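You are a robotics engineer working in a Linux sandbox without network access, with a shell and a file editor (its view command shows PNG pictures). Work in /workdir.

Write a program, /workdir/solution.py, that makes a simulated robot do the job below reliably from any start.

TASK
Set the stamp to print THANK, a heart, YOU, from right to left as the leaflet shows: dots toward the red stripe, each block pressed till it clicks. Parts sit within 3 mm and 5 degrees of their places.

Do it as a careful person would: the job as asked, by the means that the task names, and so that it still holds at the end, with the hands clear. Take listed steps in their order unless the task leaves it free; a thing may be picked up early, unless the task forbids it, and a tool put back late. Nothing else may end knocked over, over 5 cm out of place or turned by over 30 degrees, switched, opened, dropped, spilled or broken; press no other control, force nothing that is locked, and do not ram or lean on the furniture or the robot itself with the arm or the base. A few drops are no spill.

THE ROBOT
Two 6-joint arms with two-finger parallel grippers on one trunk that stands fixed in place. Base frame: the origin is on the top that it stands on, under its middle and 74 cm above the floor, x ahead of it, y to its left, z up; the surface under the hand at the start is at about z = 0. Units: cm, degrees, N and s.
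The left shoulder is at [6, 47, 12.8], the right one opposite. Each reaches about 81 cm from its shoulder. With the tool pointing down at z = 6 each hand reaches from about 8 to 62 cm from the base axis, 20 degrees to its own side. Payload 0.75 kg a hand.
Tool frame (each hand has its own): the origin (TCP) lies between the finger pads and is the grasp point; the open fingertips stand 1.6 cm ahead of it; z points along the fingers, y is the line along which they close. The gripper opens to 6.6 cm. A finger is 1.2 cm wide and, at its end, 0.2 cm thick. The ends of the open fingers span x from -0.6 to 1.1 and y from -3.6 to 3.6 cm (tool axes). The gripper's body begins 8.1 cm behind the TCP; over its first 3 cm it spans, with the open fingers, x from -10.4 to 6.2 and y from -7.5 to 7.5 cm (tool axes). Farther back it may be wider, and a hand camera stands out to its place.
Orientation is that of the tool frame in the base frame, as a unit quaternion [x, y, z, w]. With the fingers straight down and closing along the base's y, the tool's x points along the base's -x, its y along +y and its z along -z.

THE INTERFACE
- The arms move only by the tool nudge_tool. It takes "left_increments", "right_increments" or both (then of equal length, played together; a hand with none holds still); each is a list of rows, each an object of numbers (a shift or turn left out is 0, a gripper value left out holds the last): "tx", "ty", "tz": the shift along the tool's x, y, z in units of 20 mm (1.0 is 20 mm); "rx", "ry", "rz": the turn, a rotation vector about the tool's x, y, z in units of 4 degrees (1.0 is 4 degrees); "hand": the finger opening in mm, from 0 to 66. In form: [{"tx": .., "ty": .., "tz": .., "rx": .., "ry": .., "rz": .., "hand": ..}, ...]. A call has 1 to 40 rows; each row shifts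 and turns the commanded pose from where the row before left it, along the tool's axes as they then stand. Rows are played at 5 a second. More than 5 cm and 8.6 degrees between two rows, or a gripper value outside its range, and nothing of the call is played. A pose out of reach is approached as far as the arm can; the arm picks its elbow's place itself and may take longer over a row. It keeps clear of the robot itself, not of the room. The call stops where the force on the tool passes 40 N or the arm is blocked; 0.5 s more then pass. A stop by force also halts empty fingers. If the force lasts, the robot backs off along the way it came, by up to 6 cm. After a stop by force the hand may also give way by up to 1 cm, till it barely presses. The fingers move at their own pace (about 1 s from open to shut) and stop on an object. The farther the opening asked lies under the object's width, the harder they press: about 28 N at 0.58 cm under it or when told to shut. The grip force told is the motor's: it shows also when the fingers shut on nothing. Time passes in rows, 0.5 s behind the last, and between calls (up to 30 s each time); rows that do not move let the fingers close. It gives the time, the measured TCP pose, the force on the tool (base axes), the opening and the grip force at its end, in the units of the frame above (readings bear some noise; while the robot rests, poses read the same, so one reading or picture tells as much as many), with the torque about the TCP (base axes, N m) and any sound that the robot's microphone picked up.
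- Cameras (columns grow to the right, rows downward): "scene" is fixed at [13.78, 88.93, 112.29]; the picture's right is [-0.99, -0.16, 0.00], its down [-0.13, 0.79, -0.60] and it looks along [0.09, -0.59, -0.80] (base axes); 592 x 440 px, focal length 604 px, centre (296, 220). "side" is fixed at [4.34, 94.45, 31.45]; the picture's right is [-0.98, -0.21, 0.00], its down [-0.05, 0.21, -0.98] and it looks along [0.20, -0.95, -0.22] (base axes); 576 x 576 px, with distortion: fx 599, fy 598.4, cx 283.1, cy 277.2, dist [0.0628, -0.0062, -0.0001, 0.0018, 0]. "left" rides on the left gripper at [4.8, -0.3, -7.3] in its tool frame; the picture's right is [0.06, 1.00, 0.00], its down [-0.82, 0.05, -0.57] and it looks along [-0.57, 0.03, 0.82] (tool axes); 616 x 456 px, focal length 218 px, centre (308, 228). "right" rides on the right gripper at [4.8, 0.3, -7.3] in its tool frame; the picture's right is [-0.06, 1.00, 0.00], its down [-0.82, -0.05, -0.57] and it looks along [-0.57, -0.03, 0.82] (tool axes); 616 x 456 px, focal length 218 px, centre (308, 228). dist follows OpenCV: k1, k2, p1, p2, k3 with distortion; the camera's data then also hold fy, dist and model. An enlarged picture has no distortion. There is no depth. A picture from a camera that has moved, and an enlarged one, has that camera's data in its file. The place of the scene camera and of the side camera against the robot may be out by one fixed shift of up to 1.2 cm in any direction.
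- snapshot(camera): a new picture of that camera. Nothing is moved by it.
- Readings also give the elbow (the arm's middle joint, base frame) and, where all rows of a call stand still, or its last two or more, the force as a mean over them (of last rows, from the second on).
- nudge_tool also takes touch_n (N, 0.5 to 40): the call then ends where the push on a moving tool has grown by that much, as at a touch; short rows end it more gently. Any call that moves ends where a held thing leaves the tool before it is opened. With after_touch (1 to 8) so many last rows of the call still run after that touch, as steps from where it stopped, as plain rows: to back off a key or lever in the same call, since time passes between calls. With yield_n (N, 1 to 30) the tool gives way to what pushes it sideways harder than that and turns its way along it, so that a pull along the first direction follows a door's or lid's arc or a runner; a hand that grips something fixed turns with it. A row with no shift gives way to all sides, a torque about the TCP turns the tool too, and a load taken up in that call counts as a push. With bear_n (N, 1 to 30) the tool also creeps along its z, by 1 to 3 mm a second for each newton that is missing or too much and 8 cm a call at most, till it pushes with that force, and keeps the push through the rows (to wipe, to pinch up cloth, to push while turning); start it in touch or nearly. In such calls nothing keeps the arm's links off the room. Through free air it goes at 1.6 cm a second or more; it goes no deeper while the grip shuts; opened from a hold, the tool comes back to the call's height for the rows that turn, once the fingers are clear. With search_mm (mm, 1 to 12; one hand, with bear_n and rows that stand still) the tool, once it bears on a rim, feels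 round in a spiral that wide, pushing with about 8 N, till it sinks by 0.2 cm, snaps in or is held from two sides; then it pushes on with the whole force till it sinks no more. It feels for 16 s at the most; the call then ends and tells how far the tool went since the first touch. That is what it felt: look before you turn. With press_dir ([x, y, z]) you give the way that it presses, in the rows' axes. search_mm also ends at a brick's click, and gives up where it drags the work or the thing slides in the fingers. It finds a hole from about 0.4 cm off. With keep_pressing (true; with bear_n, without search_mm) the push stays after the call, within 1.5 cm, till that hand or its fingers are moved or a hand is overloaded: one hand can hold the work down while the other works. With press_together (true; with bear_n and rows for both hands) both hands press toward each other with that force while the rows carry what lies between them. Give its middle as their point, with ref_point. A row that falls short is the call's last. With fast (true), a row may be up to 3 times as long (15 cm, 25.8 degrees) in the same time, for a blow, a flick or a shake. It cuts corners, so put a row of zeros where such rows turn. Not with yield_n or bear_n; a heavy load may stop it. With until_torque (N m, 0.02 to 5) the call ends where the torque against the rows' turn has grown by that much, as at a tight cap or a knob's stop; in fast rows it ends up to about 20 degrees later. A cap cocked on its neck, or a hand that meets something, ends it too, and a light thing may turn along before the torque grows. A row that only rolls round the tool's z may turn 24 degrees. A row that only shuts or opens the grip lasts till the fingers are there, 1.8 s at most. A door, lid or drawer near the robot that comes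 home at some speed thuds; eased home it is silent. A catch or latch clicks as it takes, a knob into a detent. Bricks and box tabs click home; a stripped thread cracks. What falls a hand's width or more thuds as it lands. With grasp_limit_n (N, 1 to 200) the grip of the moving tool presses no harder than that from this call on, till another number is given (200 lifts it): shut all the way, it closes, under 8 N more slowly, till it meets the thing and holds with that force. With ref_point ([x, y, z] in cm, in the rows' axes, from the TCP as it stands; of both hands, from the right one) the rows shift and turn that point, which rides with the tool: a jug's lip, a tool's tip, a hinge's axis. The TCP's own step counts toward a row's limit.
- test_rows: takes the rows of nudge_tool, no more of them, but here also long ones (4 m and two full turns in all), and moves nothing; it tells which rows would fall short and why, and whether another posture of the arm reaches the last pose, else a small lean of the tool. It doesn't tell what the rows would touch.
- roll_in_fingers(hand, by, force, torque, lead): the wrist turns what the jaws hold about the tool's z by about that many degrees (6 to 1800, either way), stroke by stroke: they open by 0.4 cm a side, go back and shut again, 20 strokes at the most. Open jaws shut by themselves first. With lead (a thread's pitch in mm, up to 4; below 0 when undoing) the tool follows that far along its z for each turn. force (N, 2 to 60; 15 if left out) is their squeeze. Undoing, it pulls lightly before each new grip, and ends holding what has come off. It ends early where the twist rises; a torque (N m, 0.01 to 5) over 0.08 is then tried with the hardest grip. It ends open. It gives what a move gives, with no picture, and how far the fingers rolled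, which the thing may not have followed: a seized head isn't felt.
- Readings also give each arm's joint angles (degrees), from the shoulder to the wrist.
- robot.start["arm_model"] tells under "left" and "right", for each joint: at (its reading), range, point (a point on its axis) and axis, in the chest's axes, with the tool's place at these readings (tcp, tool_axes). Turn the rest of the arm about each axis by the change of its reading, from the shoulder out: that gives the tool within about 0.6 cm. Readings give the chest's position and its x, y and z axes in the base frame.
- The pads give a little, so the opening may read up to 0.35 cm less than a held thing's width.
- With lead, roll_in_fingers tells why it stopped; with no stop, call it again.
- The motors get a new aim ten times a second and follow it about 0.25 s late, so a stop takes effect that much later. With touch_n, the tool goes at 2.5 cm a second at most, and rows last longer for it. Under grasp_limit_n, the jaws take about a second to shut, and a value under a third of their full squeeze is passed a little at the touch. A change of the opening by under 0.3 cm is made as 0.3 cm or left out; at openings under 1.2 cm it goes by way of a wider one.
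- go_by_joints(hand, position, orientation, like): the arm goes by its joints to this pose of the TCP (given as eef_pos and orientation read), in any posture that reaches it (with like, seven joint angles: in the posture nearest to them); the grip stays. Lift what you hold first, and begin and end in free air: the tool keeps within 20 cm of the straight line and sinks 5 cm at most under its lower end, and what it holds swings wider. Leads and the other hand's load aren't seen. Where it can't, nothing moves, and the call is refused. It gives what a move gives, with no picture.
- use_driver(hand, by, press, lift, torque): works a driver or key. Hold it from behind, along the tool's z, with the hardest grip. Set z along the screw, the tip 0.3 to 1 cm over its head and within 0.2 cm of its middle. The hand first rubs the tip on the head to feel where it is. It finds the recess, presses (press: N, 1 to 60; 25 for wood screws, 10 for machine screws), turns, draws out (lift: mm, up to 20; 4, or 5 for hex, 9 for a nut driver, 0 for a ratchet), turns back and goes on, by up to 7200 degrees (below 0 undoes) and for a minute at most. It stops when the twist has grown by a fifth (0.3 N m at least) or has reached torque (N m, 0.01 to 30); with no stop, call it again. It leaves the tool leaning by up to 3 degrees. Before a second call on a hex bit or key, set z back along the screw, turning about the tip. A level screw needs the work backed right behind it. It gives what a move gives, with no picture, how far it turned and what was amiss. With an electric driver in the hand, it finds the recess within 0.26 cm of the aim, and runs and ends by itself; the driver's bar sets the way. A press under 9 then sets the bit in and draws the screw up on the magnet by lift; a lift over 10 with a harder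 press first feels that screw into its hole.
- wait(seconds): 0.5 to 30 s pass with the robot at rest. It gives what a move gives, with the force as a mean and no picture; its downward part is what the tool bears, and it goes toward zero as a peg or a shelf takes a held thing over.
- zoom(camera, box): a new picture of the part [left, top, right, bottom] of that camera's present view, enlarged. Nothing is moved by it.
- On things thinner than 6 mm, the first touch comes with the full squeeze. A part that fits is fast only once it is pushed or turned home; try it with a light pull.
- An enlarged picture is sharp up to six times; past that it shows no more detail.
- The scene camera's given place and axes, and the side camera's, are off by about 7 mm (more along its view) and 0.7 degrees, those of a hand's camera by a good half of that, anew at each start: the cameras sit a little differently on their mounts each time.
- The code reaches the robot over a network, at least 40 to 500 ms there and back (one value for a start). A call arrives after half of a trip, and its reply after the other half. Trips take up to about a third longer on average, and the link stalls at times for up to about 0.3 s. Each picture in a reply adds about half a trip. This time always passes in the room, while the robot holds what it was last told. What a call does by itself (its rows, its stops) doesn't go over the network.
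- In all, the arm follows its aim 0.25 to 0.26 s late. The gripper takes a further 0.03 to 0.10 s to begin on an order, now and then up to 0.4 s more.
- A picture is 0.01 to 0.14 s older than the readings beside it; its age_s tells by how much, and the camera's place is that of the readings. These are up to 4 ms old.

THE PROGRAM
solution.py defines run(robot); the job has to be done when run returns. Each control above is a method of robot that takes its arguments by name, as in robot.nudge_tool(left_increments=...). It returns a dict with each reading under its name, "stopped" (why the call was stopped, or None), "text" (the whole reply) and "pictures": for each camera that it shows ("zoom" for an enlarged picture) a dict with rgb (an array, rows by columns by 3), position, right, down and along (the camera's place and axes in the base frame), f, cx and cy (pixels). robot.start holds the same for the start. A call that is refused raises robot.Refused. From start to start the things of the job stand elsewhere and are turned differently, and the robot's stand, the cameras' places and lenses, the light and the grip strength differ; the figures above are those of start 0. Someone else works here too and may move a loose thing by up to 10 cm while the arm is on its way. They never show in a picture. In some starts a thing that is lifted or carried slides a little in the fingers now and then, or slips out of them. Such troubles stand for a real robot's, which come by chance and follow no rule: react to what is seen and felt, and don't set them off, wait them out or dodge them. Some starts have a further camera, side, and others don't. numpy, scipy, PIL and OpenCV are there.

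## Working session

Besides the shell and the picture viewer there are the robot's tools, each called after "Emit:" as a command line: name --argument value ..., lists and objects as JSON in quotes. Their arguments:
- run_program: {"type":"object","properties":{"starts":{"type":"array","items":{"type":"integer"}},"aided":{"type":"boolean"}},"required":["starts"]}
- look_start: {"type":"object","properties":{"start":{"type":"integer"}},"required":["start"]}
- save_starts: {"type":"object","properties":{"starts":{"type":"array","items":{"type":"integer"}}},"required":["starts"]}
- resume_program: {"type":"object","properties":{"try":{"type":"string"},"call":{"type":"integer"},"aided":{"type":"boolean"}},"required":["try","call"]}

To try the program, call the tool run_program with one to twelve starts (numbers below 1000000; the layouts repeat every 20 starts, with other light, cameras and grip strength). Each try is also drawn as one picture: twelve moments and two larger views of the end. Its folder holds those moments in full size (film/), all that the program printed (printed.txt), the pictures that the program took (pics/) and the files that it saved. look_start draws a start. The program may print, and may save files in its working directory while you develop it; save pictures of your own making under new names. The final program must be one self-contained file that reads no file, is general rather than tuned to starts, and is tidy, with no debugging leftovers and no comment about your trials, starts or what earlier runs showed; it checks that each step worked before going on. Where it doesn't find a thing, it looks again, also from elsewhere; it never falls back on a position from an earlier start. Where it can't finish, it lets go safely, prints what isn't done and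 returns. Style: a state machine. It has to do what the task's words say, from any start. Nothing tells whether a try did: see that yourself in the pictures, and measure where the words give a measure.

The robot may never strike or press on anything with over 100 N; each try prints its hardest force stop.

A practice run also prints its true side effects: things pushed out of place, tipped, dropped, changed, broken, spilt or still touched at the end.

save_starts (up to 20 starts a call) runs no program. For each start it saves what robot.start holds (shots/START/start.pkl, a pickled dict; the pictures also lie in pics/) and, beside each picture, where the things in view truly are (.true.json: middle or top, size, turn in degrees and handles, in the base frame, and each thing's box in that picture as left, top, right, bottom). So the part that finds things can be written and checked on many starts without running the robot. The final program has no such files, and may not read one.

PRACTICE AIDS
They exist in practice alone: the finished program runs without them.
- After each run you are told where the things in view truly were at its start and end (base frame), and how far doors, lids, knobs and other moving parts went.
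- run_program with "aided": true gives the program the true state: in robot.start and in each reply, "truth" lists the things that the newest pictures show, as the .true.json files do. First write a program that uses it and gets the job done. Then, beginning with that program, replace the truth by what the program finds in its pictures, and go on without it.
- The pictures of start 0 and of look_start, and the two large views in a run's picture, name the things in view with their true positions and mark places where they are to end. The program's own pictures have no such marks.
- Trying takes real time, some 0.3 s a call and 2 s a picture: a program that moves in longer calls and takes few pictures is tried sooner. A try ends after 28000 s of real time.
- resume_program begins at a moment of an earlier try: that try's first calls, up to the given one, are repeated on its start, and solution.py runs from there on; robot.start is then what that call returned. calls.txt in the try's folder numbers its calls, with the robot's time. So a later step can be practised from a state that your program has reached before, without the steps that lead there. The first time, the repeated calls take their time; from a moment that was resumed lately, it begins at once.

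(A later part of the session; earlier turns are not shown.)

```bash
cd /workdir; wc -l src/*.py; cat build.py
```

```text
  322 src/10_core.py
  312 src/20_blocks.py
  399 src/30_arm.py
   95 src/40_plan.py
  684 src/50_job.py
   79 src/dev.py
 1891 total
"""python3 build.py [final] [x.py ...] [run:state]"""
import sys,glob,re,pickle,base64
src=''.join(open(f).read() for f in sorted(glob.glob('/workdir/src/[0-9]*.py')))
args=sys.argv[1:]
if 'final' in args:
    src=''.join(l for l in src.splitlines(True) if not l.lstrip().startswith('dbg('))
else:
    for a in args:
        if a.endswith('.py'): src+='\n'+open(a).read()
        else:
            run,k=a.split(':'); call,name,blob=pickle.load(open(f'/workdir/runs/{run}/log.pkl','rb'))['states'][int(k)]
            src+=f'\nRESUME=({name!r},{base64.b64encode(blob)!r})\n'; print('resume',run,'call',call,name)
    src+=open('/workdir/src/dev.py').read()
compile(src,'solution.py','exec'); open('/workdir/solution.py','w').write(src); print(len(src.splitlines()),'lines')
```

```bash
cd /workdir; cat src/50_job.py
```

```text
# ---------------------------------------------------------------- the job

class Block:
    """What is known of a loose block."""

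    def __init__(self, frame):
        self.pose = frame
        self.letter = None
        self.end_known = False  # whether the pose's z is known to point out of the letter
        self.examined = False
        self.handled = 0  # how often it was reached for while unread

    @property
    def at(self):
        return self.pose[:3, 3]


class Job:
    """The state machine: each state is a method that does one step and returns the next state."""

    def __init__(self, robot):
        self.robot = robot
        self.arms = [Arm(robot, side) for side in SHOULDERS]
        self.arm = None  # the arm at work; the other is parked
        self.holder = self.board = None
        self.blocks = []
        self.home = 0  # how many blocks are in their pockets
        self.block = self.grasp = self.goal = None
        self.last_seen = None  # where the block that is due went missing
        self.surveys = 0
        self.steps = self.setbacks = self.searches = self.misses = 0  # counted for the block that is due
        self.trouble, self.faults = "", []
        self.chance = np.random.default_rng(0)

    # ------------------------------------------------------------ what is where

    def seat(self, index):
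        """The pose of a block that is home in this pocket."""
        return pocket_pose(self.holder, index) @ shift(z=BLOCK[2] - POCKET_DEPTH)

    def set_boxes(self):
        return [block_box(self.seat(index)) for index in range(self.home)]

    def obstacles(self, without=None):
        if self.board is None:
            return Obstacles([(shift(30, 0, 2), np.array([40, 60, 2.0]))])
        loose = [block_box(block.pose) for block in self.blocks if block is not without]
        return Obstacles([holder_box(self.holder)] + self.set_boxes() + loose, self.board)

    def floor(self, points):
        """The height of what a block at these points would rest on."""
        def over(frame, half):
            return (np.abs(carry(inverse(frame), points)[..., :2]) < half[:2]).all(-1)
        return np.where(over(self.holder, HOLDER), HOLDER_TOP, BOARD_TOP * over(*self.board))

    def screens(self, without=None):
        """The boxes that may hide a block's edges."""
        return self.obstacles(without).boxes + [(shift(z=-0.3) @ self.board[0], self.board[1])]

    def nearest_arm(self, point):
        return min(self.arms, key=lambda arm: norm(SHOULDERS[arm.side] - point))

    def note_blocks(self, view, near=None, radius=9, least=0.0):
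        """Adds the blocks that a wide picture shows and that weren't known. Tells whether there were any."""
        fixed, count = Obstacles(self.set_boxes(), self.board), len(self.blocks)
        frame, half = self.board

        def region(points):
            wanted = box_distance(points, frame, half) < 22 if near is None else norm(points - near) < radius
            return wanted & (fixed.things(points + Z) > 0.3) & (points[:, 0] > -8)

        for score, found in spot_blocks(view, region, self.floor):
            if score > least and all(norm(found[:3, 3] - block.at) > 1.8 for block in self.blocks) \
                    and fixed.things(found[None, :3, 3])[0] > 0.6:
                self.blocks.append(Block(found))
                dbg('new block', score, found[:3, 3])
        return len(self.blocks) > count

    def note_holder(self, view):
        """Fits the holder where it was or, failing that, anywhere in the picture."""
        fit = fit_holder(view, self.holder, self.set_boxes())
        return fit if fit.share > 0.75 and fit.count > 150 else find_holder(view, self.set_boxes())

    # ------------------------------------------------------------ moving about

    def park(self, arm):
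        resting = pointing_down(SHOULDERS[arm.side] * (1, 0.9, 0) + (26, 0, 24), np.pi)
        if not arm.travel(resting, self.obstacles(), WIDE_OPEN):
            raise Setback(f"the {arm.side} arm has no way back to its rest")

    def use(self, arm):
        if self.arm not in (None, arm):
            self.park(self.arm)
        self.arm = arm

    def go(self, tool, *onward):
        """Takes the working hand to a pose, wide open unless it holds the block. Tells whether it could."""
        if self.arm.held is None:
            return self.arm.travel(tool, self.obstacles(), WIDE_OPEN, onward)
        return self.arm.travel(tool, self.obstacles(self.block), None, onward)

    def overlook(self, x, y, yaw, stray):
        """A wide picture from above, from about this place, or None."""
        arm = self.arm
        for stray in (stray, 4, 6, 9):
            offset = self.chance.uniform(-stray, stray, 3)
            tool = pointing_down((x + offset[0], y + offset[1], 23), yaw + 8 * offset[2] * DEG) @ pose(turn(12 * DEG * Y))
            if arm.reaches(tool) and min(self.obstacles().room(arm.side, tool, arm.balls())) > 2 and self.go(tool):
                return arm.look()
        return None

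    # ------------------------------------------------------------ states: getting to know the scene

    def prepare(self):
        """Parks the arms and finds how each camera sits on its hand."""
        for arm in self.arms:
            self.park(arm)
            for yaw in (0, 40, -40):
                if arm.travel(arm.tool @ pose(turn(yaw * DEG * Z)), self.obstacles()) and arm.calibrate_mount():
                    break
        return self.seek_holder

    def seek_holder(self):
        picture = self.robot.snapshot(camera="scene")["pictures"]["scene"]
        fit = find_holder(View(picture, camera_pose(picture)), self.set_boxes() if self.home else ())
        for arm, (x, y), yaw in product(self.arms, ((20, 0.3), (32, 0.4)), (np.pi, 0.5, -0.5)):
            if fit is None:
                self.use(arm)
                if self.go(pointing_down((x, y * SHOULDERS[arm.side][1], 24), yaw)):
                    fit = find_holder(arm.look())
        if fit is None:
            raise Setback("the holder isn't in sight")
        self.holder = level(fit.pose, HOLDER_TOP)
        return self.survey if self.board else self.calibrate

    def calibrate(self):
        """Looks at the holder from many sides, and finds from that how far the joints' readings are out."""
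        sightings = []
        for arm in self.arms:
            self.use(arm)
            browns = []
            for tool in calibration_poses(arm, self.holder, self.obstacles()):
                if not self.go(tool):
                    continue
                view, own = arm.look(), len(browns)
                fit = (find_holder(view) if own < 2 else None) or self.note_holder(view)
                if fit is None:
                    continue
                if own >= 3 and (gap(fit.pose, self.holder)[0] > 2 or gap(fit.pose, self.holder)[1] > 6 * DEG):
                    self.holder = level(fit.pose, HOLDER_TOP)
                    return self.calibrate
                sightings.append(sighting(arm, view, fit))
                browns.append(brownness(view, fit.pose))
                self.holder = calibrate_joints(self.arms, sightings, self.holder)
            if len(browns) < 4:
                raise Setback(f"the {arm.side} camera saw the holder too seldom")
            arm.brown = np.median(browns)
        dbg('calibrated', [arm.offsets / DEG for arm in self.arms], self.holder[:3, 3], turn_of(self.holder) / DEG, [round(arm.brown, 2) for arm in self.arms])
        return self.survey

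    def survey(self):
        """Looks over the whole table from above, from new places each time."""
        views = []
        for arm in sorted(self.arms, key=lambda arm: arm is not self.arm):
            self.use(arm)
            outward = np.sign(SHOULDERS[arm.side][1])
            for x, y, yaw in ((22, 14, 180), (36, 18, 180), (36, 38, 180), (27, 27, 110), (14, 18, 180), (20, 20, 20)):
                views.append(self.overlook(x, outward * y, outward * yaw * DEG, 2 * min(self.surveys, 2)))
        views = [view for view in views if view is not None]
        self.surveys += 1
        fit = max(filter(None, map(self.note_holder, views)), key=lambda fit: fit.count, default=None)
        if fit is None:
            raise Setback("the holder isn't in sight")
        if gap(fit.pose, self.holder)[0] > 1:
            self.holder = level(fit.pose, HOLDER_TOP)
        self.board = self.board or find_board(views, self.holder)
        if self.board is None:
            raise Setback("the board isn't in sight")
        for least, view in product((0.7, 0.55, 0.42 if self.searches < 3 else 0.0), views):
            self.note_blocks(view, least=least)
        return self.choose

    def search(self):
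        """Looks for the block that is due: round the place where it was last, and then everywhere."""
        self.searches += 1
        if self.searches > 8:
            return self.give_up
        for block in self.blocks:
            block.examined &= block.letter is not None and self.searches % 4 != 0
        if self.last_seen is None or self.searches % 2 == 0:
            return self.survey
        self.use(self.nearest_arm(self.last_seen))
        toward = self.last_seen - SHOULDERS[self.arm.side]
        views = []
        for yaw in np.arctan2(toward[1], toward[0]) + np.array([90, 180, 270]) * DEG:
            short = np.clip(norm(toward[:2]) - 44, 0, 20) * unit(toward[:2])
            views.append(self.overlook(*self.last_seen[:2] - short, yaw, min(self.searches - 1, 4)))
        for least, view in product((0.7, 0.55, 0.42), filter(None, views)):
            self.note_blocks(view, self.last_seen, 16, least)
        return self.choose

    def choose(self):
        """Picks what to do next: read a block, move the one that is due, turn an unread one, or search."""
        if self.home == len(MESSAGE):
            return self.finish
        new = [block for block in self.blocks if not block.examined]
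        due = [block for block in self.blocks if block.letter == MESSAGE[self.home]]
        unread = [block for block in self.blocks if not (block.letter or stands(block.pose) and block.end_known)
                  and block.handled < 2 + self.searches]
        if new:
            self.block = min(new, key=lambda block: norm(block.at - self.arm.tool[:3, 3])
                             + 100 * (self.nearest_arm(block.at) is not self.arm))
            return self.examine
        if due or unread:
            self.block = (due or sorted(unread, key=lambda block: block.handled))[0]
            self.block.handled += not due
            self.last_seen = self.block.at if due else self.last_seen
            return self.plan
        return self.search

    def sides_to_see(self, block, tried):
        """Directions from which the letter may show, the likeliest first, without those tried."""
        end = block.pose[:3, 2]
        if abs(end[2]) > 0.7:
            toward = SHOULDERS[self.nearest_arm(block.at).side] - block.at
            sides = [looking_from(np.arctan2(toward[1], toward[0]) + azimuth * DEG, 62) for azimuth in (0, 60, -60, 120, -120, 180)]
        else:
            ends = np.arctan2(end[1], end[0]) + np.pi * np.arange(1 if block.end_known else 2)
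            sides = [looking_from(way + azimuth * DEG, elevation)
                     for elevation, azimuth, way in product((42, 52, 32, 62), (18, -18, 0, 38, -38), ends)]
        return [side for side in sides if all(side @ other < np.cos(15 * DEG) for other in tried)]

    def look_closely(self, block, tried):
        """An enlarged picture of the block from a side not tried yet, or None."""
        for arm in sorted(self.arms, key=lambda arm: arm is not self.nearest_arm(block.at)):
            for side, tool in viewpoints(arm, block.at + 0.3 * Z, self.sides_to_see(block, tried), self.obstacles(block)):
                self.use(arm)
                if self.go(tool):
                    tried.append(side)
                    return arm.look(block.at, 9)
        return None

    def update(self, block, view):
        """Takes the block's pose, and its letter if that shows, from a close picture. Tells whether it is there."""
        seats = [self.seat(index) for index in range(self.home, len(MESSAGE))]
        expected = [block.pose] + [shift(z=0.1) @ seat for seat in seats if gap(seat, block.pose)[0] < 2.5]
        frame = locate_block(view, block.at, self.floor, self.screens(block), expected)
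        if frame is None or any(norm(frame[:3, 3] - other.at) < 1.2 for other in self.blocks if other is not block and other.examined):
            dbg('   view', view.n, 'nothing at', block.at)
            return False
        frame, reading = like(frame, block.pose), read_block(view, frame)
        if gap(frame, block.pose)[1] > 35 * DEG:
            block.letter, block.end_known = None, False
        block.pose = frame
        if reading is not None and (reading.letter or reading.pose[:3, 2] @ frame[:3, 2] < 0):
            block.pose, block.letter = reading.pose, reading.letter
        block.end_known |= reading is not None
        for other in self.blocks:
            if other is not block and other.letter and other.letter == block.letter:
                other.letter, other.examined = None, False
        dbg('   view', view.n, block.letter, block.at, block.pose[:3, 2], 'tilt %.0f' % (tilt_of(block.pose) / DEG), reading and reading.letter)
        return True

    def examine(self):
        """Looks at a block from several sides till its letter is read; forgets it if it isn't there."""
        block, tried, hits, misses = self.block, [], 0, 0
        while len(tried) < 6 and misses < 2 + hits:
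            view = self.look_closely(block, tried)
            if view is None:
                break
            if not self.update(block, view):
                misses += 1
            elif block.letter:
                misses = 0
                break
            else:
                hits += 1
        block.examined = True
        if misses > hits:
            self.blocks.remove(block)
        return self.choose

    # ------------------------------------------------------------ states: moving a block

    def pocket_cost(self, arm, held):
        """A cost for putting a block that is held so into the pocket that is due; infinite if it can't be done."""
        seat = self.seat(self.home)
        tool = seat @ inverse(held)
        upright = -held[2, 2] > np.cos(13 * DEG) and abs(held[1, 1]) > 0.98
        if not (upright and 1.4 < held[2, 3] < 2.45 and abs(held[0, 3] - GRIP_X) < 0.4) \
                or norm((tool[:3, 3] - SHOULDERS[arm.side])[:2]) > 54:
            return np.inf
        hidden = tool[:3, 0] @ seat[:3, 0] > 0  # the blocks that are set would hide the pocket
        return hidden + 2 * max(ease(arm, tool), ease(arm, shift(z=4) @ tool))

    def pocket_grasps(self, frame):
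        """The ways to take a standing block with which it can go straight into its pocket."""
        found = [grasp._replace(cost=grasp.cost + self.pocket_cost(arm, grasp.held)) for arm in self.arms
< truncated lines 301-380 >
... < arm.width < span + 0.25:
            arm.grip(opening)
            arm.follow(straight(arm.tool, tool @ shift(z=-APPROACH), 1.0))
            raise Setback("the fingers didn't close on the block")
        arm.held = inverse(arm.tool) @ block.pose
        arm.follow(straight(arm.tool, shift(z=LIFT) @ tool, 0.8))
        return self.carry_on

    def check_hold(self):
        """Looks how the block sits in the fingers."""
        arm = self.arm
        view = arm.look(carry(arm.tool, arm.held[:3, 3]), 6)
        held = find_held(view, arm.tool, arm.held, self.set_boxes()) if arm.width > 1.4 else None
        if held is None:
            raise Setback("the block isn't in the fingers as it should be")
        dbg('   held', view.n, held[:3, 3], 'moved', (held - arm.held)[:3, 3], turn_of(held @ inverse(arm.held)) / DEG)
        arm.held = held

    def fits_pocket(self):
        return self.block.letter == MESSAGE[self.home] and self.pocket_cost(self.arm, self.arm.held) < np.inf

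    def fits_goal(self):
        arm, tool, obstacles = self.arm, self.goal @ inverse(self.arm.held), self.obstacles(self.block)
        floor, things = obstacles.room(arm.side, tool, hand_balls(self.grasp.span + 1.4))
        return floor > -0.15 and things > 0.2 and obstacles.things(self.goal[None, :3, 3])[0] > 2 and arm.reaches(tool)

    def carry_on(self):
        """Decides from how the block sits in the fingers where it goes."""
        self.check_hold()
        if self.goal is None and self.fits_pocket() and self.misses < 4:
            return self.line_up if self.misses == 1 else self.check_holder
        self.misses = 0
        if self.goal is None or not self.fits_goal():
            grasp = self.grasp._replace(held=self.arm.held)
            ways = product((True, False), [UPRIGHT] * self.block.end_known + [LYING, OTHER_WAYS])
            place = next(filter(None, (self.place_for(grasp, stances, onward) for onward, stances in ways)), None)
            if place is None:
                return self.let_go
            self.goal = place[1]
        return self.put_down

    def put_down(self):
        """Carries the block to its goal on the board and lets go of it."""
        arm, block = self.arm, self.block
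        if not self.go(shift(z=LIFT) @ self.goal @ inverse(arm.held), self.goal @ inverse(arm.held)):
            self.goal = None
            return self.carry_on
        self.note_blocks(arm.look(), self.goal[:3, 3], 6, least=0.55)
        before = arm.held
        self.check_hold()
        if not self.fits_goal() or gap(arm.held, before)[0] > 0.8:
            return self.carry_on
        tool = self.goal @ inverse(arm.held)
        arm.follow(straight(arm.tool, shift(z=0.6) @ tool, 0.8))
        arm.follow(straight(arm.tool, tool, 0.2))
        arm.settle(tool, 0.15, tries=2)
        dbg('   down', (arm.tool - tool)[:3, 3], arm.force)
        block.pose, arm.held = self.goal, None
        arm.grip(self.grasp.span + 1.4)
        arm.follow(straight(arm.tool, arm.tool @ shift(z=-APPROACH), 0.7))
        arm.grip(WIDE_OPEN)
        block.examined = self.update(block, arm.look(block.at, 9))
        return self.choose

    # ------------------------------------------------------------ states: setting a block

    def over_pocket(self, height):
        """The tool pose that holds the block's foot so high over the rim of its pocket."""
        return pocket_pose(self.holder, self.home) @ shift(z=height + BLOCK[2]) @ inverse(self.arm.held)

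    def foot(self):
        """Where the held block's foot is, from the middle of its pocket's mouth."""
        return carry(inverse(pocket_pose(self.holder, self.home)) @ self.arm.tool @ self.arm.held, -BLOCK[2] * Z)

    def in_pocket(self, frame):
        distance, angle = gap(frame, shift(z=0.2) @ self.seat(self.home))
        return distance < 0.6 and angle < 10 * DEG

    def sight_holder(self, close=True):
        """Takes the holder's pose from where the hand is; tells how far the pocket that is due has moved."""
        view = self.arm.look()
        if close:
            fit = fit_holder(view, self.holder, self.set_boxes(), (12, 8, 5, 3, 2), trust=(0.4 * DEG, 1.5 * DEG, 0.5))
            fit = fit if fit.share > 0.7 and fit.count > 60 else None
        else:
            fit = self.note_holder(view)
        if fit is None:
            raise Setback("the holder isn't where it was")
        moved = gap(pocket_pose(fit.pose, self.home), pocket_pose(self.holder, self.home))[0]
        dbg('   holder', view.n, fit.pose[:3, 3], turn_of(fit.pose) / DEG, fit.share, fit.count)
        self.holder = fit.pose
        return moved

    def check_holder(self):
        """Looks at the whole holder, ends and all, so that no pocket is taken for its neighbour."""
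        arm, pocket = self.arm, self.seat(self.home)
        toward = unit(self.holder[:3, 3] - pocket[:3, 3]) * min(gap(self.holder, pocket)[0], 4)
        tools = [shift(*toward) @ self.over_pocket(6.5) @ pose(turn(yaw * DEG * Z)) for yaw in (75, -75)]
        if not any(self.go(tool) for tool in sorted(tools, key=lambda tool: ease(arm, tool))):
            self.misses += 2
            raise Setback("there is no clear way to the pocket")
        self.sight_holder(close=False)
        return self.line_up if self.fits_pocket() else self.carry_on

    def line_up(self):
        """Brings the block over its pocket, clear of its neighbour's top."""
        if not self.go(self.over_pocket(3.6), self.over_pocket(-POCKET_DEPTH)):
            self.misses += 2
            raise Setback("there is no clear way to the pocket")
        moved, before = self.sight_holder(), self.arm.held
        self.check_hold()
        if not self.fits_pocket():
            return self.carry_on
        return self.line_up if moved + gap(self.arm.held, before)[0] > 1 else self.enter

    def enter(self):
        """Lowers the block into its pocket in short steps, each corrected by the one before."""
        arm = self.arm
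        arm.follow([self.over_pocket(3.2)])
        arm.follow([self.over_pocket(2.8)])
        free = arm.force[2]
        for height in np.arange(2.45, -0.4, -0.35):
            arm.follow([self.over_pocket(height)], learn=0.45 * (height > 0.1))
            dbg('      step', height, 10 * self.foot(), arm.force)
            if height > 0.1 and arm.force[2] > free + 6:
                break
            if abs(height - 1.05) < 0.01:
                moved, before = self.sight_holder(), arm.held
                self.check_hold()
                if moved > 0.3 or gap(arm.held, before)[0] > 0.25:
                    break
        else:
            for depth in (0.55, 0.65):
                if self.foot()[2] > -0.25:
                    arm.follow([self.over_pocket(-depth)], learn=0)
                    dbg('      step', -depth, 10 * self.foot(), arm.force)
            if self.foot()[2] <= -0.25:
                return self.press
        dbg('   MISS', 10 * self.foot())
        self.misses += 1
        arm.relax()
        arm.rise(3.6 - self.foot()[2])
        return self.carry_on

    def push(self, touching, depths, hardest):
        """Pushes straight down from this tool pose, step by step, till a click or too much force."""
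        arm, aside = self.arm, np.zeros(3)
        arm.clicked = False
        for depth in depths:
            arm.follow([shift(*aside - depth * Z) @ touching], learn=0)
            aside -= 0.5 * (arm.tool - touching)[:3, 3] * (X + Y)
            dbg('      press', depth, 10 * (arm.tool - touching)[:3, 3], arm.force, arm.clicked)
            if arm.clicked or norm(arm.force) > hardest or carry(inverse(self.holder) @ arm.tool, FINGERTIP * Z)[2] < 0.2:
                break
        arm.relax()

    def press(self):
        """Pushes the block home till it clicks, and lets go of it."""
        arm = self.arm
        self.push(self.over_pocket(0), np.arange(0.85, 4, 0.25), 29)
        self.block.pose, arm.held = self.seat(self.home), None
        arm.grip(self.grasp.span + 1.4)
        arm.rise(APPROACH + 0.5)
        arm.grip(WIDE_OPEN)
        self.misses = 0
        return self.inspect

    def inspect(self):
        """Looks whether the block is home; one that stands in its pocket but hasn't clicked is pressed again."""
        arm, block = self.arm, self.block
        if not arm.clicked:
            self.sight_holder()
            if not self.shows_letter(arm.look(block.at + Z, 7), self.home):
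                raise Setback("the block isn't in its pocket")
            if self.misses < 3:
                return self.tamp
            self.faults.append(f"no click was heard from the {block.letter} block")
        dbg('SET', block.letter)
        self.blocks.remove(block)
        self.home += 1
        self.block = self.last_seen = None
        self.steps = self.setbacks = self.searches = self.misses = 0
        for arm in self.arms:
            arm.barred = []
        return self.choose

    def tamp(self):
        """Presses on the block in its pocket with the shut fingertips."""
        def tips_at(height):
            return self.seat(self.home) @ shift(z=BLOCK[2] + RELIEF + height) @ hand

        self.misses += 1
        hands = [pose(turn(np.pi * axis)) @ shift(-0.35, 0, -FINGERTIP) for axis in (X, Y)]
        arm, hand = min(product(self.arms, hands), key=lambda way: ease(way[0], self.seat(self.home) @ shift(z=3) @ way[1]))
        self.use(arm)
        if not self.go(tips_at(4)):
            raise Setback("there is no clear way to the pocket")
        if self.sight_holder() > 1:
            return self.tamp
        arm.grip(0)
        for height in np.arange(3.4, 0.5, -0.4):
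            arm.follow([tips_at(height)], learn=0.5)
        self.push(tips_at(0), np.arange(-0.2, 3.5, 0.25), 33)
        arm.rise(3)
        arm.grip(WIDE_OPEN)
        return self.inspect

    # ------------------------------------------------------------ states: setbacks and the end

    def recover(self):
        """Frees the hand after a setback, and goes on from what it holds."""
        arm, block = self.arm, self.block
        if arm is None or self.board is None:
            return self.prepare
        arm.grip(None if arm.held is not None else min(arm.width + 1.4, WIDE_OPEN))
        if arm.held is not None and arm.width < 1.4:
            self.lose_block()
        if min(self.obstacles(block if arm.held is not None else None).room(arm.side, arm.tool, arm.balls())) < 2.5:
            arm.rise(3.5)
        if arm.held is None:
            if block is not None:
                block.examined = False
            return self.seek_holder if "holder" in self.trouble else self.choose
        if "holder" in self.trouble:
            return self.let_go
        return self.let_go if "in the fingers" in self.trouble and self.setbacks % 2 == 0 else self.carry_on

    def lose_block(self):
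        """Notes that the block has left the fingers, and is somewhere under them."""
        at = carry(self.arm.tool, self.arm.held[:3, 3])
        at[2] = self.floor(at[None])[0] + BLOCK[1]
        self.blocks.remove(self.block)
        self.block, self.last_seen, self.arm.held, self.searches = Block(shift(*at)), at, None, 0
        self.blocks.append(self.block)

    def let_go(self):
        """Lowers a block that can't be placed exactly over a free spot, and opens the fingers."""
        arm, obstacles = self.arm, self.obstacles(self.block)
        spots, room = free_spots(self.board, obstacles)
        reach = norm((spots - SHOULDERS[arm.side])[:, :2])
        for spot in spots[np.argsort(6 * np.exp(-room / 4) + 0.1 * np.abs(reach - 38))[:10]]:
            toward = spot - SHOULDERS[arm.side]
            tool = pointing_down(spot + (FINGERTIP + 2.3) * Z, np.arctan2(toward[1], toward[0]) + np.pi)
            if self.go(shift(z=LIFT) @ tool):
                arm.follow(straight(arm.tool, tool, 0.5))
                self.lose_block()
                arm.grip(WIDE_OPEN)
                arm.rise(APPROACH)
                return self.seek_holder if "holder" in self.trouble else self.choose
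        raise Setback("there is no free spot for the block")

    def finish(self):
        """Reads the finished line from above, parks the arms, and tells what is amiss."""
        unseen = set(range(self.home))
        for yaw, middle in product((0, 180, 90, -90), (7, 4, 1)):
            group, seat = unseen & {middle - 1, middle, middle + 1}, self.seat(middle)
            tool = seat @ pointing_down(8 * Z, yaw * DEG) @ shift(x=-2.5)
            arm = min(self.arms, key=lambda arm: ease(arm, tool) - 0.5 * (arm is self.arm))
            if group and arm.reaches(tool):
                self.use(arm)
                fit = self.note_holder(arm.look()) if self.go(tool) else None
                if fit is not None:
                    self.holder, view = fit.pose, arm.look(seat[:3, 3] + Z, 9)
                    unseen -= {index for index in group if self.shows_letter(view, index)}
        self.faults += [f"the {MESSAGE[index]} block couldn't be made out in its pocket" for index in sorted(unseen)]
        self.park(self.arm)
        return None

    def shows_letter(self, view, index):
        """Whether the right letter stands in this pocket, the right way round."""
        seat = self.seat(index)
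        others = [box for other, box in enumerate(self.set_boxes()) if other != index]
        frame = fit_block(view, seat, others + [holder_box(self.holder)], trust=(1 * DEG, 1 * DEG, 0.15)).pose
        reading = read_block(view, frame)
        dbg('   final', view.n, index, reading and reading.letter, 10 * (inverse(seat) @ frame)[:3, 3])
        distance, angle = gap(frame if reading is None else reading.pose, seat)
        return reading is not None and reading.letter == MESSAGE[index] and distance < 0.3 and angle < 5 * DEG

    def give_up(self):
        """Puts down what is held and takes the hand clear."""
        try:
            if self.arm is not None and self.arm.held is not None:
                self.let_go()
            if self.arm is not None:
                self.park(self.arm)
        except (Setback, self.robot.Refused) as setback:
            self.faults.append(str(setback))
        return None

    def work(self, state):
        while state is not None:
            self.steps += 1
            try:
                state = state() if self.steps < 150 and self.setbacks < 16 else self.give_up()
            except (Setback, self.robot.Refused) as setback:
                self.trouble, state = str(setback), self.recover
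                self.setbacks += 1
        if self.home < len(MESSAGE):
            self.faults.append(f"not set: {', '.join(MESSAGE[self.home:])} ({self.trouble or 'the block was not found'})")
        print("Not done: " + "; ".join(self.faults) if self.faults else "All nine blocks are set, and each has clicked.")


def run(robot):
    job = Job(robot)
    job.work(job.prepare)
```

```bash
cd /workdir; sed -n 296,385p src/50_job.py; cat src/dev.py
```

```text
        return hidden + 2 * max(ease(arm, tool), ease(arm, shift(z=4) @ tool))

    def pocket_grasps(self, frame):
        """The ways to take a standing block with which it can go straight into its pocket."""
        found = [grasp._replace(cost=grasp.cost + self.pocket_cost(arm, grasp.held)) for arm in self.arms
                 for grasp in grasps(arm, frame, self.obstacles(self.block), (0,), closings=(1,), depth=FINGERTIP + 0.3)]
        return [grasp for grasp in found if grasp.cost < np.inf]

    def leads_on(self, frame):
        """Whether a block put down in this pose could be taken a step further."""
        if stands(frame):
            return min((grasp.cost for grasp in self.pocket_grasps(frame)), default=np.inf) < 4
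        return any(grasps(arm, frame, self.obstacles(self.block), (45, -45), closings=(1,)) for arm in self.arms)

    def place_for(self, grasp, stances, onward=True):
        """The best (cost, pose) in which to put the block down, or None."""
        obstacles, pocket = self.obstacles(self.block), self.seat(self.home)[:3, 3]
        spots, room = free_spots(self.board, obstacles)
        reaches = [norm((spots - SHOULDERS[arm.side])[:, :2]) for arm in (grasp.arm, self.nearest_arm(pocket))]
        costs = 3 * np.exp(-room / 2.5) + 0.01 * norm(spots - self.block.at) + self.chance.uniform(0, 0.2, len(spots))
        costs += sum(0.15 * np.maximum(np.abs(reach - 39) - 10, 0) for reach in reaches)
        places = resting_places(grasp, stances, spots[np.argsort(costs)[:25]], obstacles)
        return min(islice((place for place in places if not onward or self.leads_on(place[1])), 6),
                   key=lambda place: place[0], default=None)

    def plan(self):
        """Finds the next move of the block: into its pocket, else upright, else lying in a better place."""
        frame, obstacles = self.block.pose, self.obstacles(self.block)
        if self.block.letter and self.in_pocket(frame):
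            return self.tamp

        def ranked(options):
            return sorted(options, key=lambda grasp: grasp.cost + self.chance.uniform(0, 0.1 + 0.3 * min(self.setbacks, 4)))

        if stands(frame) and tilt_of(frame) < 8 * DEG and self.block.letter:
            for self.grasp in ranked(self.pocket_grasps(frame)):
                self.goal = None
                return self.pick
        level_leans, turning_leans = (0, 15, -15, 30, -30), (45, -45, 38, -38, 52, -52)
        options = [(UPRIGHT, level_leans)] if stands(frame) else [(UPRIGHT, turning_leans)] * self.block.end_known
        for stances, leans in options + [(LYING, level_leans), (LYING, turning_leans)]:
            ways = ranked([grasp for arm in self.arms for grasp in grasps(arm, frame, obstacles, leans)])
            places = ((grasp, self.place_for(grasp, stances)) for grasp in ways)
            moves = list(islice(((grasp, place) for grasp, place in places if place), 3))
            if moves:
                self.grasp, (_, self.goal) = min(moves, key=lambda move: move[0].cost + move[1][0])
                return self.pick
        raise Setback(f"no way to take the {MESSAGE[self.home]} block was found")

    def pick(self):
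        """Closes in on the block by sight, takes it and lifts it."""
        def clear():
            floor, things = self.obstacles(block).room(arm.side, block.pose @ inverse(held), hand_balls(opening))
            return floor > -0.45 and things > 0.1

        block, (arm, held, span, opening, _) = self.block, self.grasp
        planned, letter = block.pose, block.letter
        dbg('pick', letter, arm.side, 'lean %.0f' % (np.arccos(-(planned @ inverse(held))[2, 2]) / DEG), span, opening, self.grasp.cost, 'goal', None if self.goal is None else self.goal[:3, 3])
        self.use(arm)
        if not self.go(planned @ inverse(held) @ shift(z=-APPROACH), planned @ inverse(held)):
            dbg('   no way')
            return self.plan
        if not self.update(block, arm.look(block.at, 9)):
            block.examined = False
            return self.choose
        crowded = self.note_blocks(arm.look(), block.at, least=0.55)
        moved, turned = gap(block.pose, planned)
        if crowded or block.letter != letter or moved > 1 or turned > 10 * DEG or not clear():
            dbg('   replan', crowded, moved, turned / DEG, clear())
            return self.choose
        tool = block.pose @ inverse(held)
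        arm.follow(straight(arm.tool, tool @ shift(z=-2.4), 1.0), opening)
        frame = track_block(arm.look(block.at, 7), block.pose, self.screens(block))
        block.examined = frame is not None and gap(frame, block.pose)[0] < 0.8
        dbg('   near', None if frame is None else ((frame - block.pose)[:3, 3], round(gap(frame, block.pose)[1] / DEG)))
        block.pose = frame if block.examined else block.pose
        if not block.examined or not clear():
            arm.follow([tool @ shift(z=-APPROACH)])
            return self.choose
        tool = block.pose @ inverse(held)
        arm.follow(straight(arm.tool, tool, 0.5))
        arm.settle(tool, 0.15)
        arm.grip(0)
        dbg('   at', (inverse(tool) @ arm.tool)[:3, 3], 'gripped', arm.width)
        if not span - 0.5 < arm.width < span + 0.25:
            arm.grip(opening)
            arm.follow(straight(arm.tool, tool @ shift(z=-APPROACH), 1.0))
            raise Setback("the fingers didn't close on the block")
        arm.held = inverse(arm.tool) @ block.pose
        arm.follow(straight(arm.tool, shift(z=LIFT) @ tool, 0.8))


# ================================================================ DEV ONLY
import pickle as _pickle, time as _time, traceback as _tb, builtins as _bi, inspect as _inspect, base64 as _b64
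np.set_printoptions(precision=2, suppress=True, linewidth=200)
_LOG = dict(calls=[], views=[], states=[])
_txt = open('dev.txt', 'w', buffering=1)
def dbg(*a):
    _bi.print(f"[{len(_LOG['calls'])} {_LOG.get('clock', 0):.0f}s]", *[round(float(x), 2) if isinstance(x, (float, np.floating)) else x for x in a], file=_txt)
def print(*a):
    dbg('PRINT', *a); _LOG.setdefault('printed', []).append(' '.join(map(str, a)))
class _Rec:
    def __init__(s, r): s._r = r; s.start = r.start; s.Refused = r.Refused; _LOG['truth'] = {}; s._truth(r.start)
    def _truth(s, r):
        for t in r.get('truth') or []: _LOG['truth'][t['name']] = t
    def __getattr__(s, n):
        def f(**k):
            try: r = getattr(s._r, n)(**k)
            except s.Refused as e:
                dbg('REFUSED', n, e); raise
            s._truth(r); _LOG['clock'] = r.get('clock', _LOG.get('clock', 0))
            _LOG['calls'].append((n, k, {a: b for a, b in r.items() if a not in ('pictures', 'truth')}))
            if n not in ('snapshot', 'zoom'):
                extra = [l for l in r['text'].split('\n') if not l.startswith(('left_', 'right_', 'chest', 'clock', 'right joints', 'left joints', 'truth'))]
                if (r['stopped'] or extra) and not (n == 'test_rows' and 'short' not in r['text']): dbg('  <', n, r['stopped'], str(extra)[:400])
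            return r
        return f
def truth(name):
    for k, t in _LOG['truth'].items():
        if k.startswith(name) or k.startswith('letter ' + name.lower() + ' '): return t
_look = Arm.look
def _look2(self, *a, **k):
    v = _look(self, *a, **k); v.n = len(_LOG['views'])
    _LOG['views'].append(dict(n=v.n, call=len(_LOG['calls']), side=self.side, png=cv2.imencode('.jpg', v.rgb.astype(np.uint8), [1, 98, cv2.IMWRITE_JPEG_SAMPLING_FACTOR, cv2.IMWRITE_JPEG_SAMPLING_FACTOR_444])[1], pose=v.pose.copy(), f=v.f, centre=v.centre, tool=self.tool, width=self.width,
        doubt=self.mount_doubt, brown=self.brown, held=self.held, motors=self.motors, mount=self.mount, by=_inspect.stack()[1].function, truth=dict(_LOG['truth']), tag=_LOG.get('tag'), state=len(_LOG['states']) - 1))
    return v
Arm.look = _look2
def _freeze(job):
    ix = lambda x, L: next((i for i, y in enumerate(L) if y is x), None)
    d = {k: v for k, v in job.__dict__.items() if k not in ('robot', 'arms', 'arm', 'blocks', 'block', 'grasp')}
    return _pickle.dumps(dict(d=d, arms=[{k: v for k, v in a.__dict__.items() if k not in ('robot', 'lens')} for a in job.arms], lens=[(a.lens.f, a.lens.centre, a.lens.size) for a in job.arms], arm=ix(job.arm, job.arms),
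        blocks=[b.__dict__ for b in job.blocks], block=ix(job.block, job.blocks), grasp=job.grasp and (ix(job.grasp.arm, job.arms),) + tuple(job.grasp[1:])))
def _thaw(blob, robot):
    s = _pickle.loads(blob); job = Job.__new__(Job); job.__dict__.update(s['d']); job.robot = robot; job.arms = []; job.blocks = []
    for d, (f, c, size) in zip(s['arms'], s['lens']):
        a = Arm.__new__(Arm); a.__dict__.update(d); a.robot = robot; job.arms.append(a)
        a.lens = View(dict(rgb=np.zeros((size[1], size[0], 3)), f=f, cx=c[0] + .5, cy=c[1] + .5), a.mount)
    for d in s['blocks']:
        b = Block(None); b.__dict__.update(d); job.blocks.append(b)
    job.arm = None if s['arm'] is None else job.arms[s['arm']]; job.block = None if s['block'] is None else job.blocks[s['block']]
    job.grasp = s['grasp'] and Grasp(job.arms[s['grasp'][0]], *s['grasp'][1:])
    return job
def _wrap_state(name):
    f = getattr(Job, name)
    def g(self, *a, **k):
        if _inspect.stack()[1].function in ('run', 'work'):
            _LOG['states'].append((len(_LOG['calls']), name, _freeze(self)))
            if name not in ('choose', 'plan'): dbg('==', len(_LOG['states']) - 1, name)
        try: return f(self, *a, **k)
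        except Setback as e:
            dbg('SETBACK', name, e); raise
    g.__name__ = name; setattr(Job, name, g)
for _n in ('prepare seek_holder calibrate survey choose examine plan pick put_down search check_holder carry_on press inspect tamp recover let_go finish give_up line_up enter').split():
    if hasattr(Job, _n): _wrap_state(_n)
_run = run
def run(robot):
    t = _time.time(); c = _time.process_time()
    try:
        if 'RESUME' in globals():
            def work():
                job = _thaw(_b64.b64decode(RESUME[1]), _Rec(robot)); state = getattr(job, RESUME[0])
                if hasattr(job, 'work'): return job.work(state)
                while state is not None: state = state()
            work()
        else: _run(_Rec(robot))
    except Exception:
        dbg(_tb.format_exc()); _bi.print('CRASH', _tb.format_exc()[-300:])
    _pickle.dump(_LOG, open('log.pkl', 'wb'))
    _bi.print(f"real {_time.time() - t:.0f} cpu {_time.process_time() - c:.0f} views {len(_LOG['views'])}", ' | '.join(_LOG.get('printed', []))[-500:])
```

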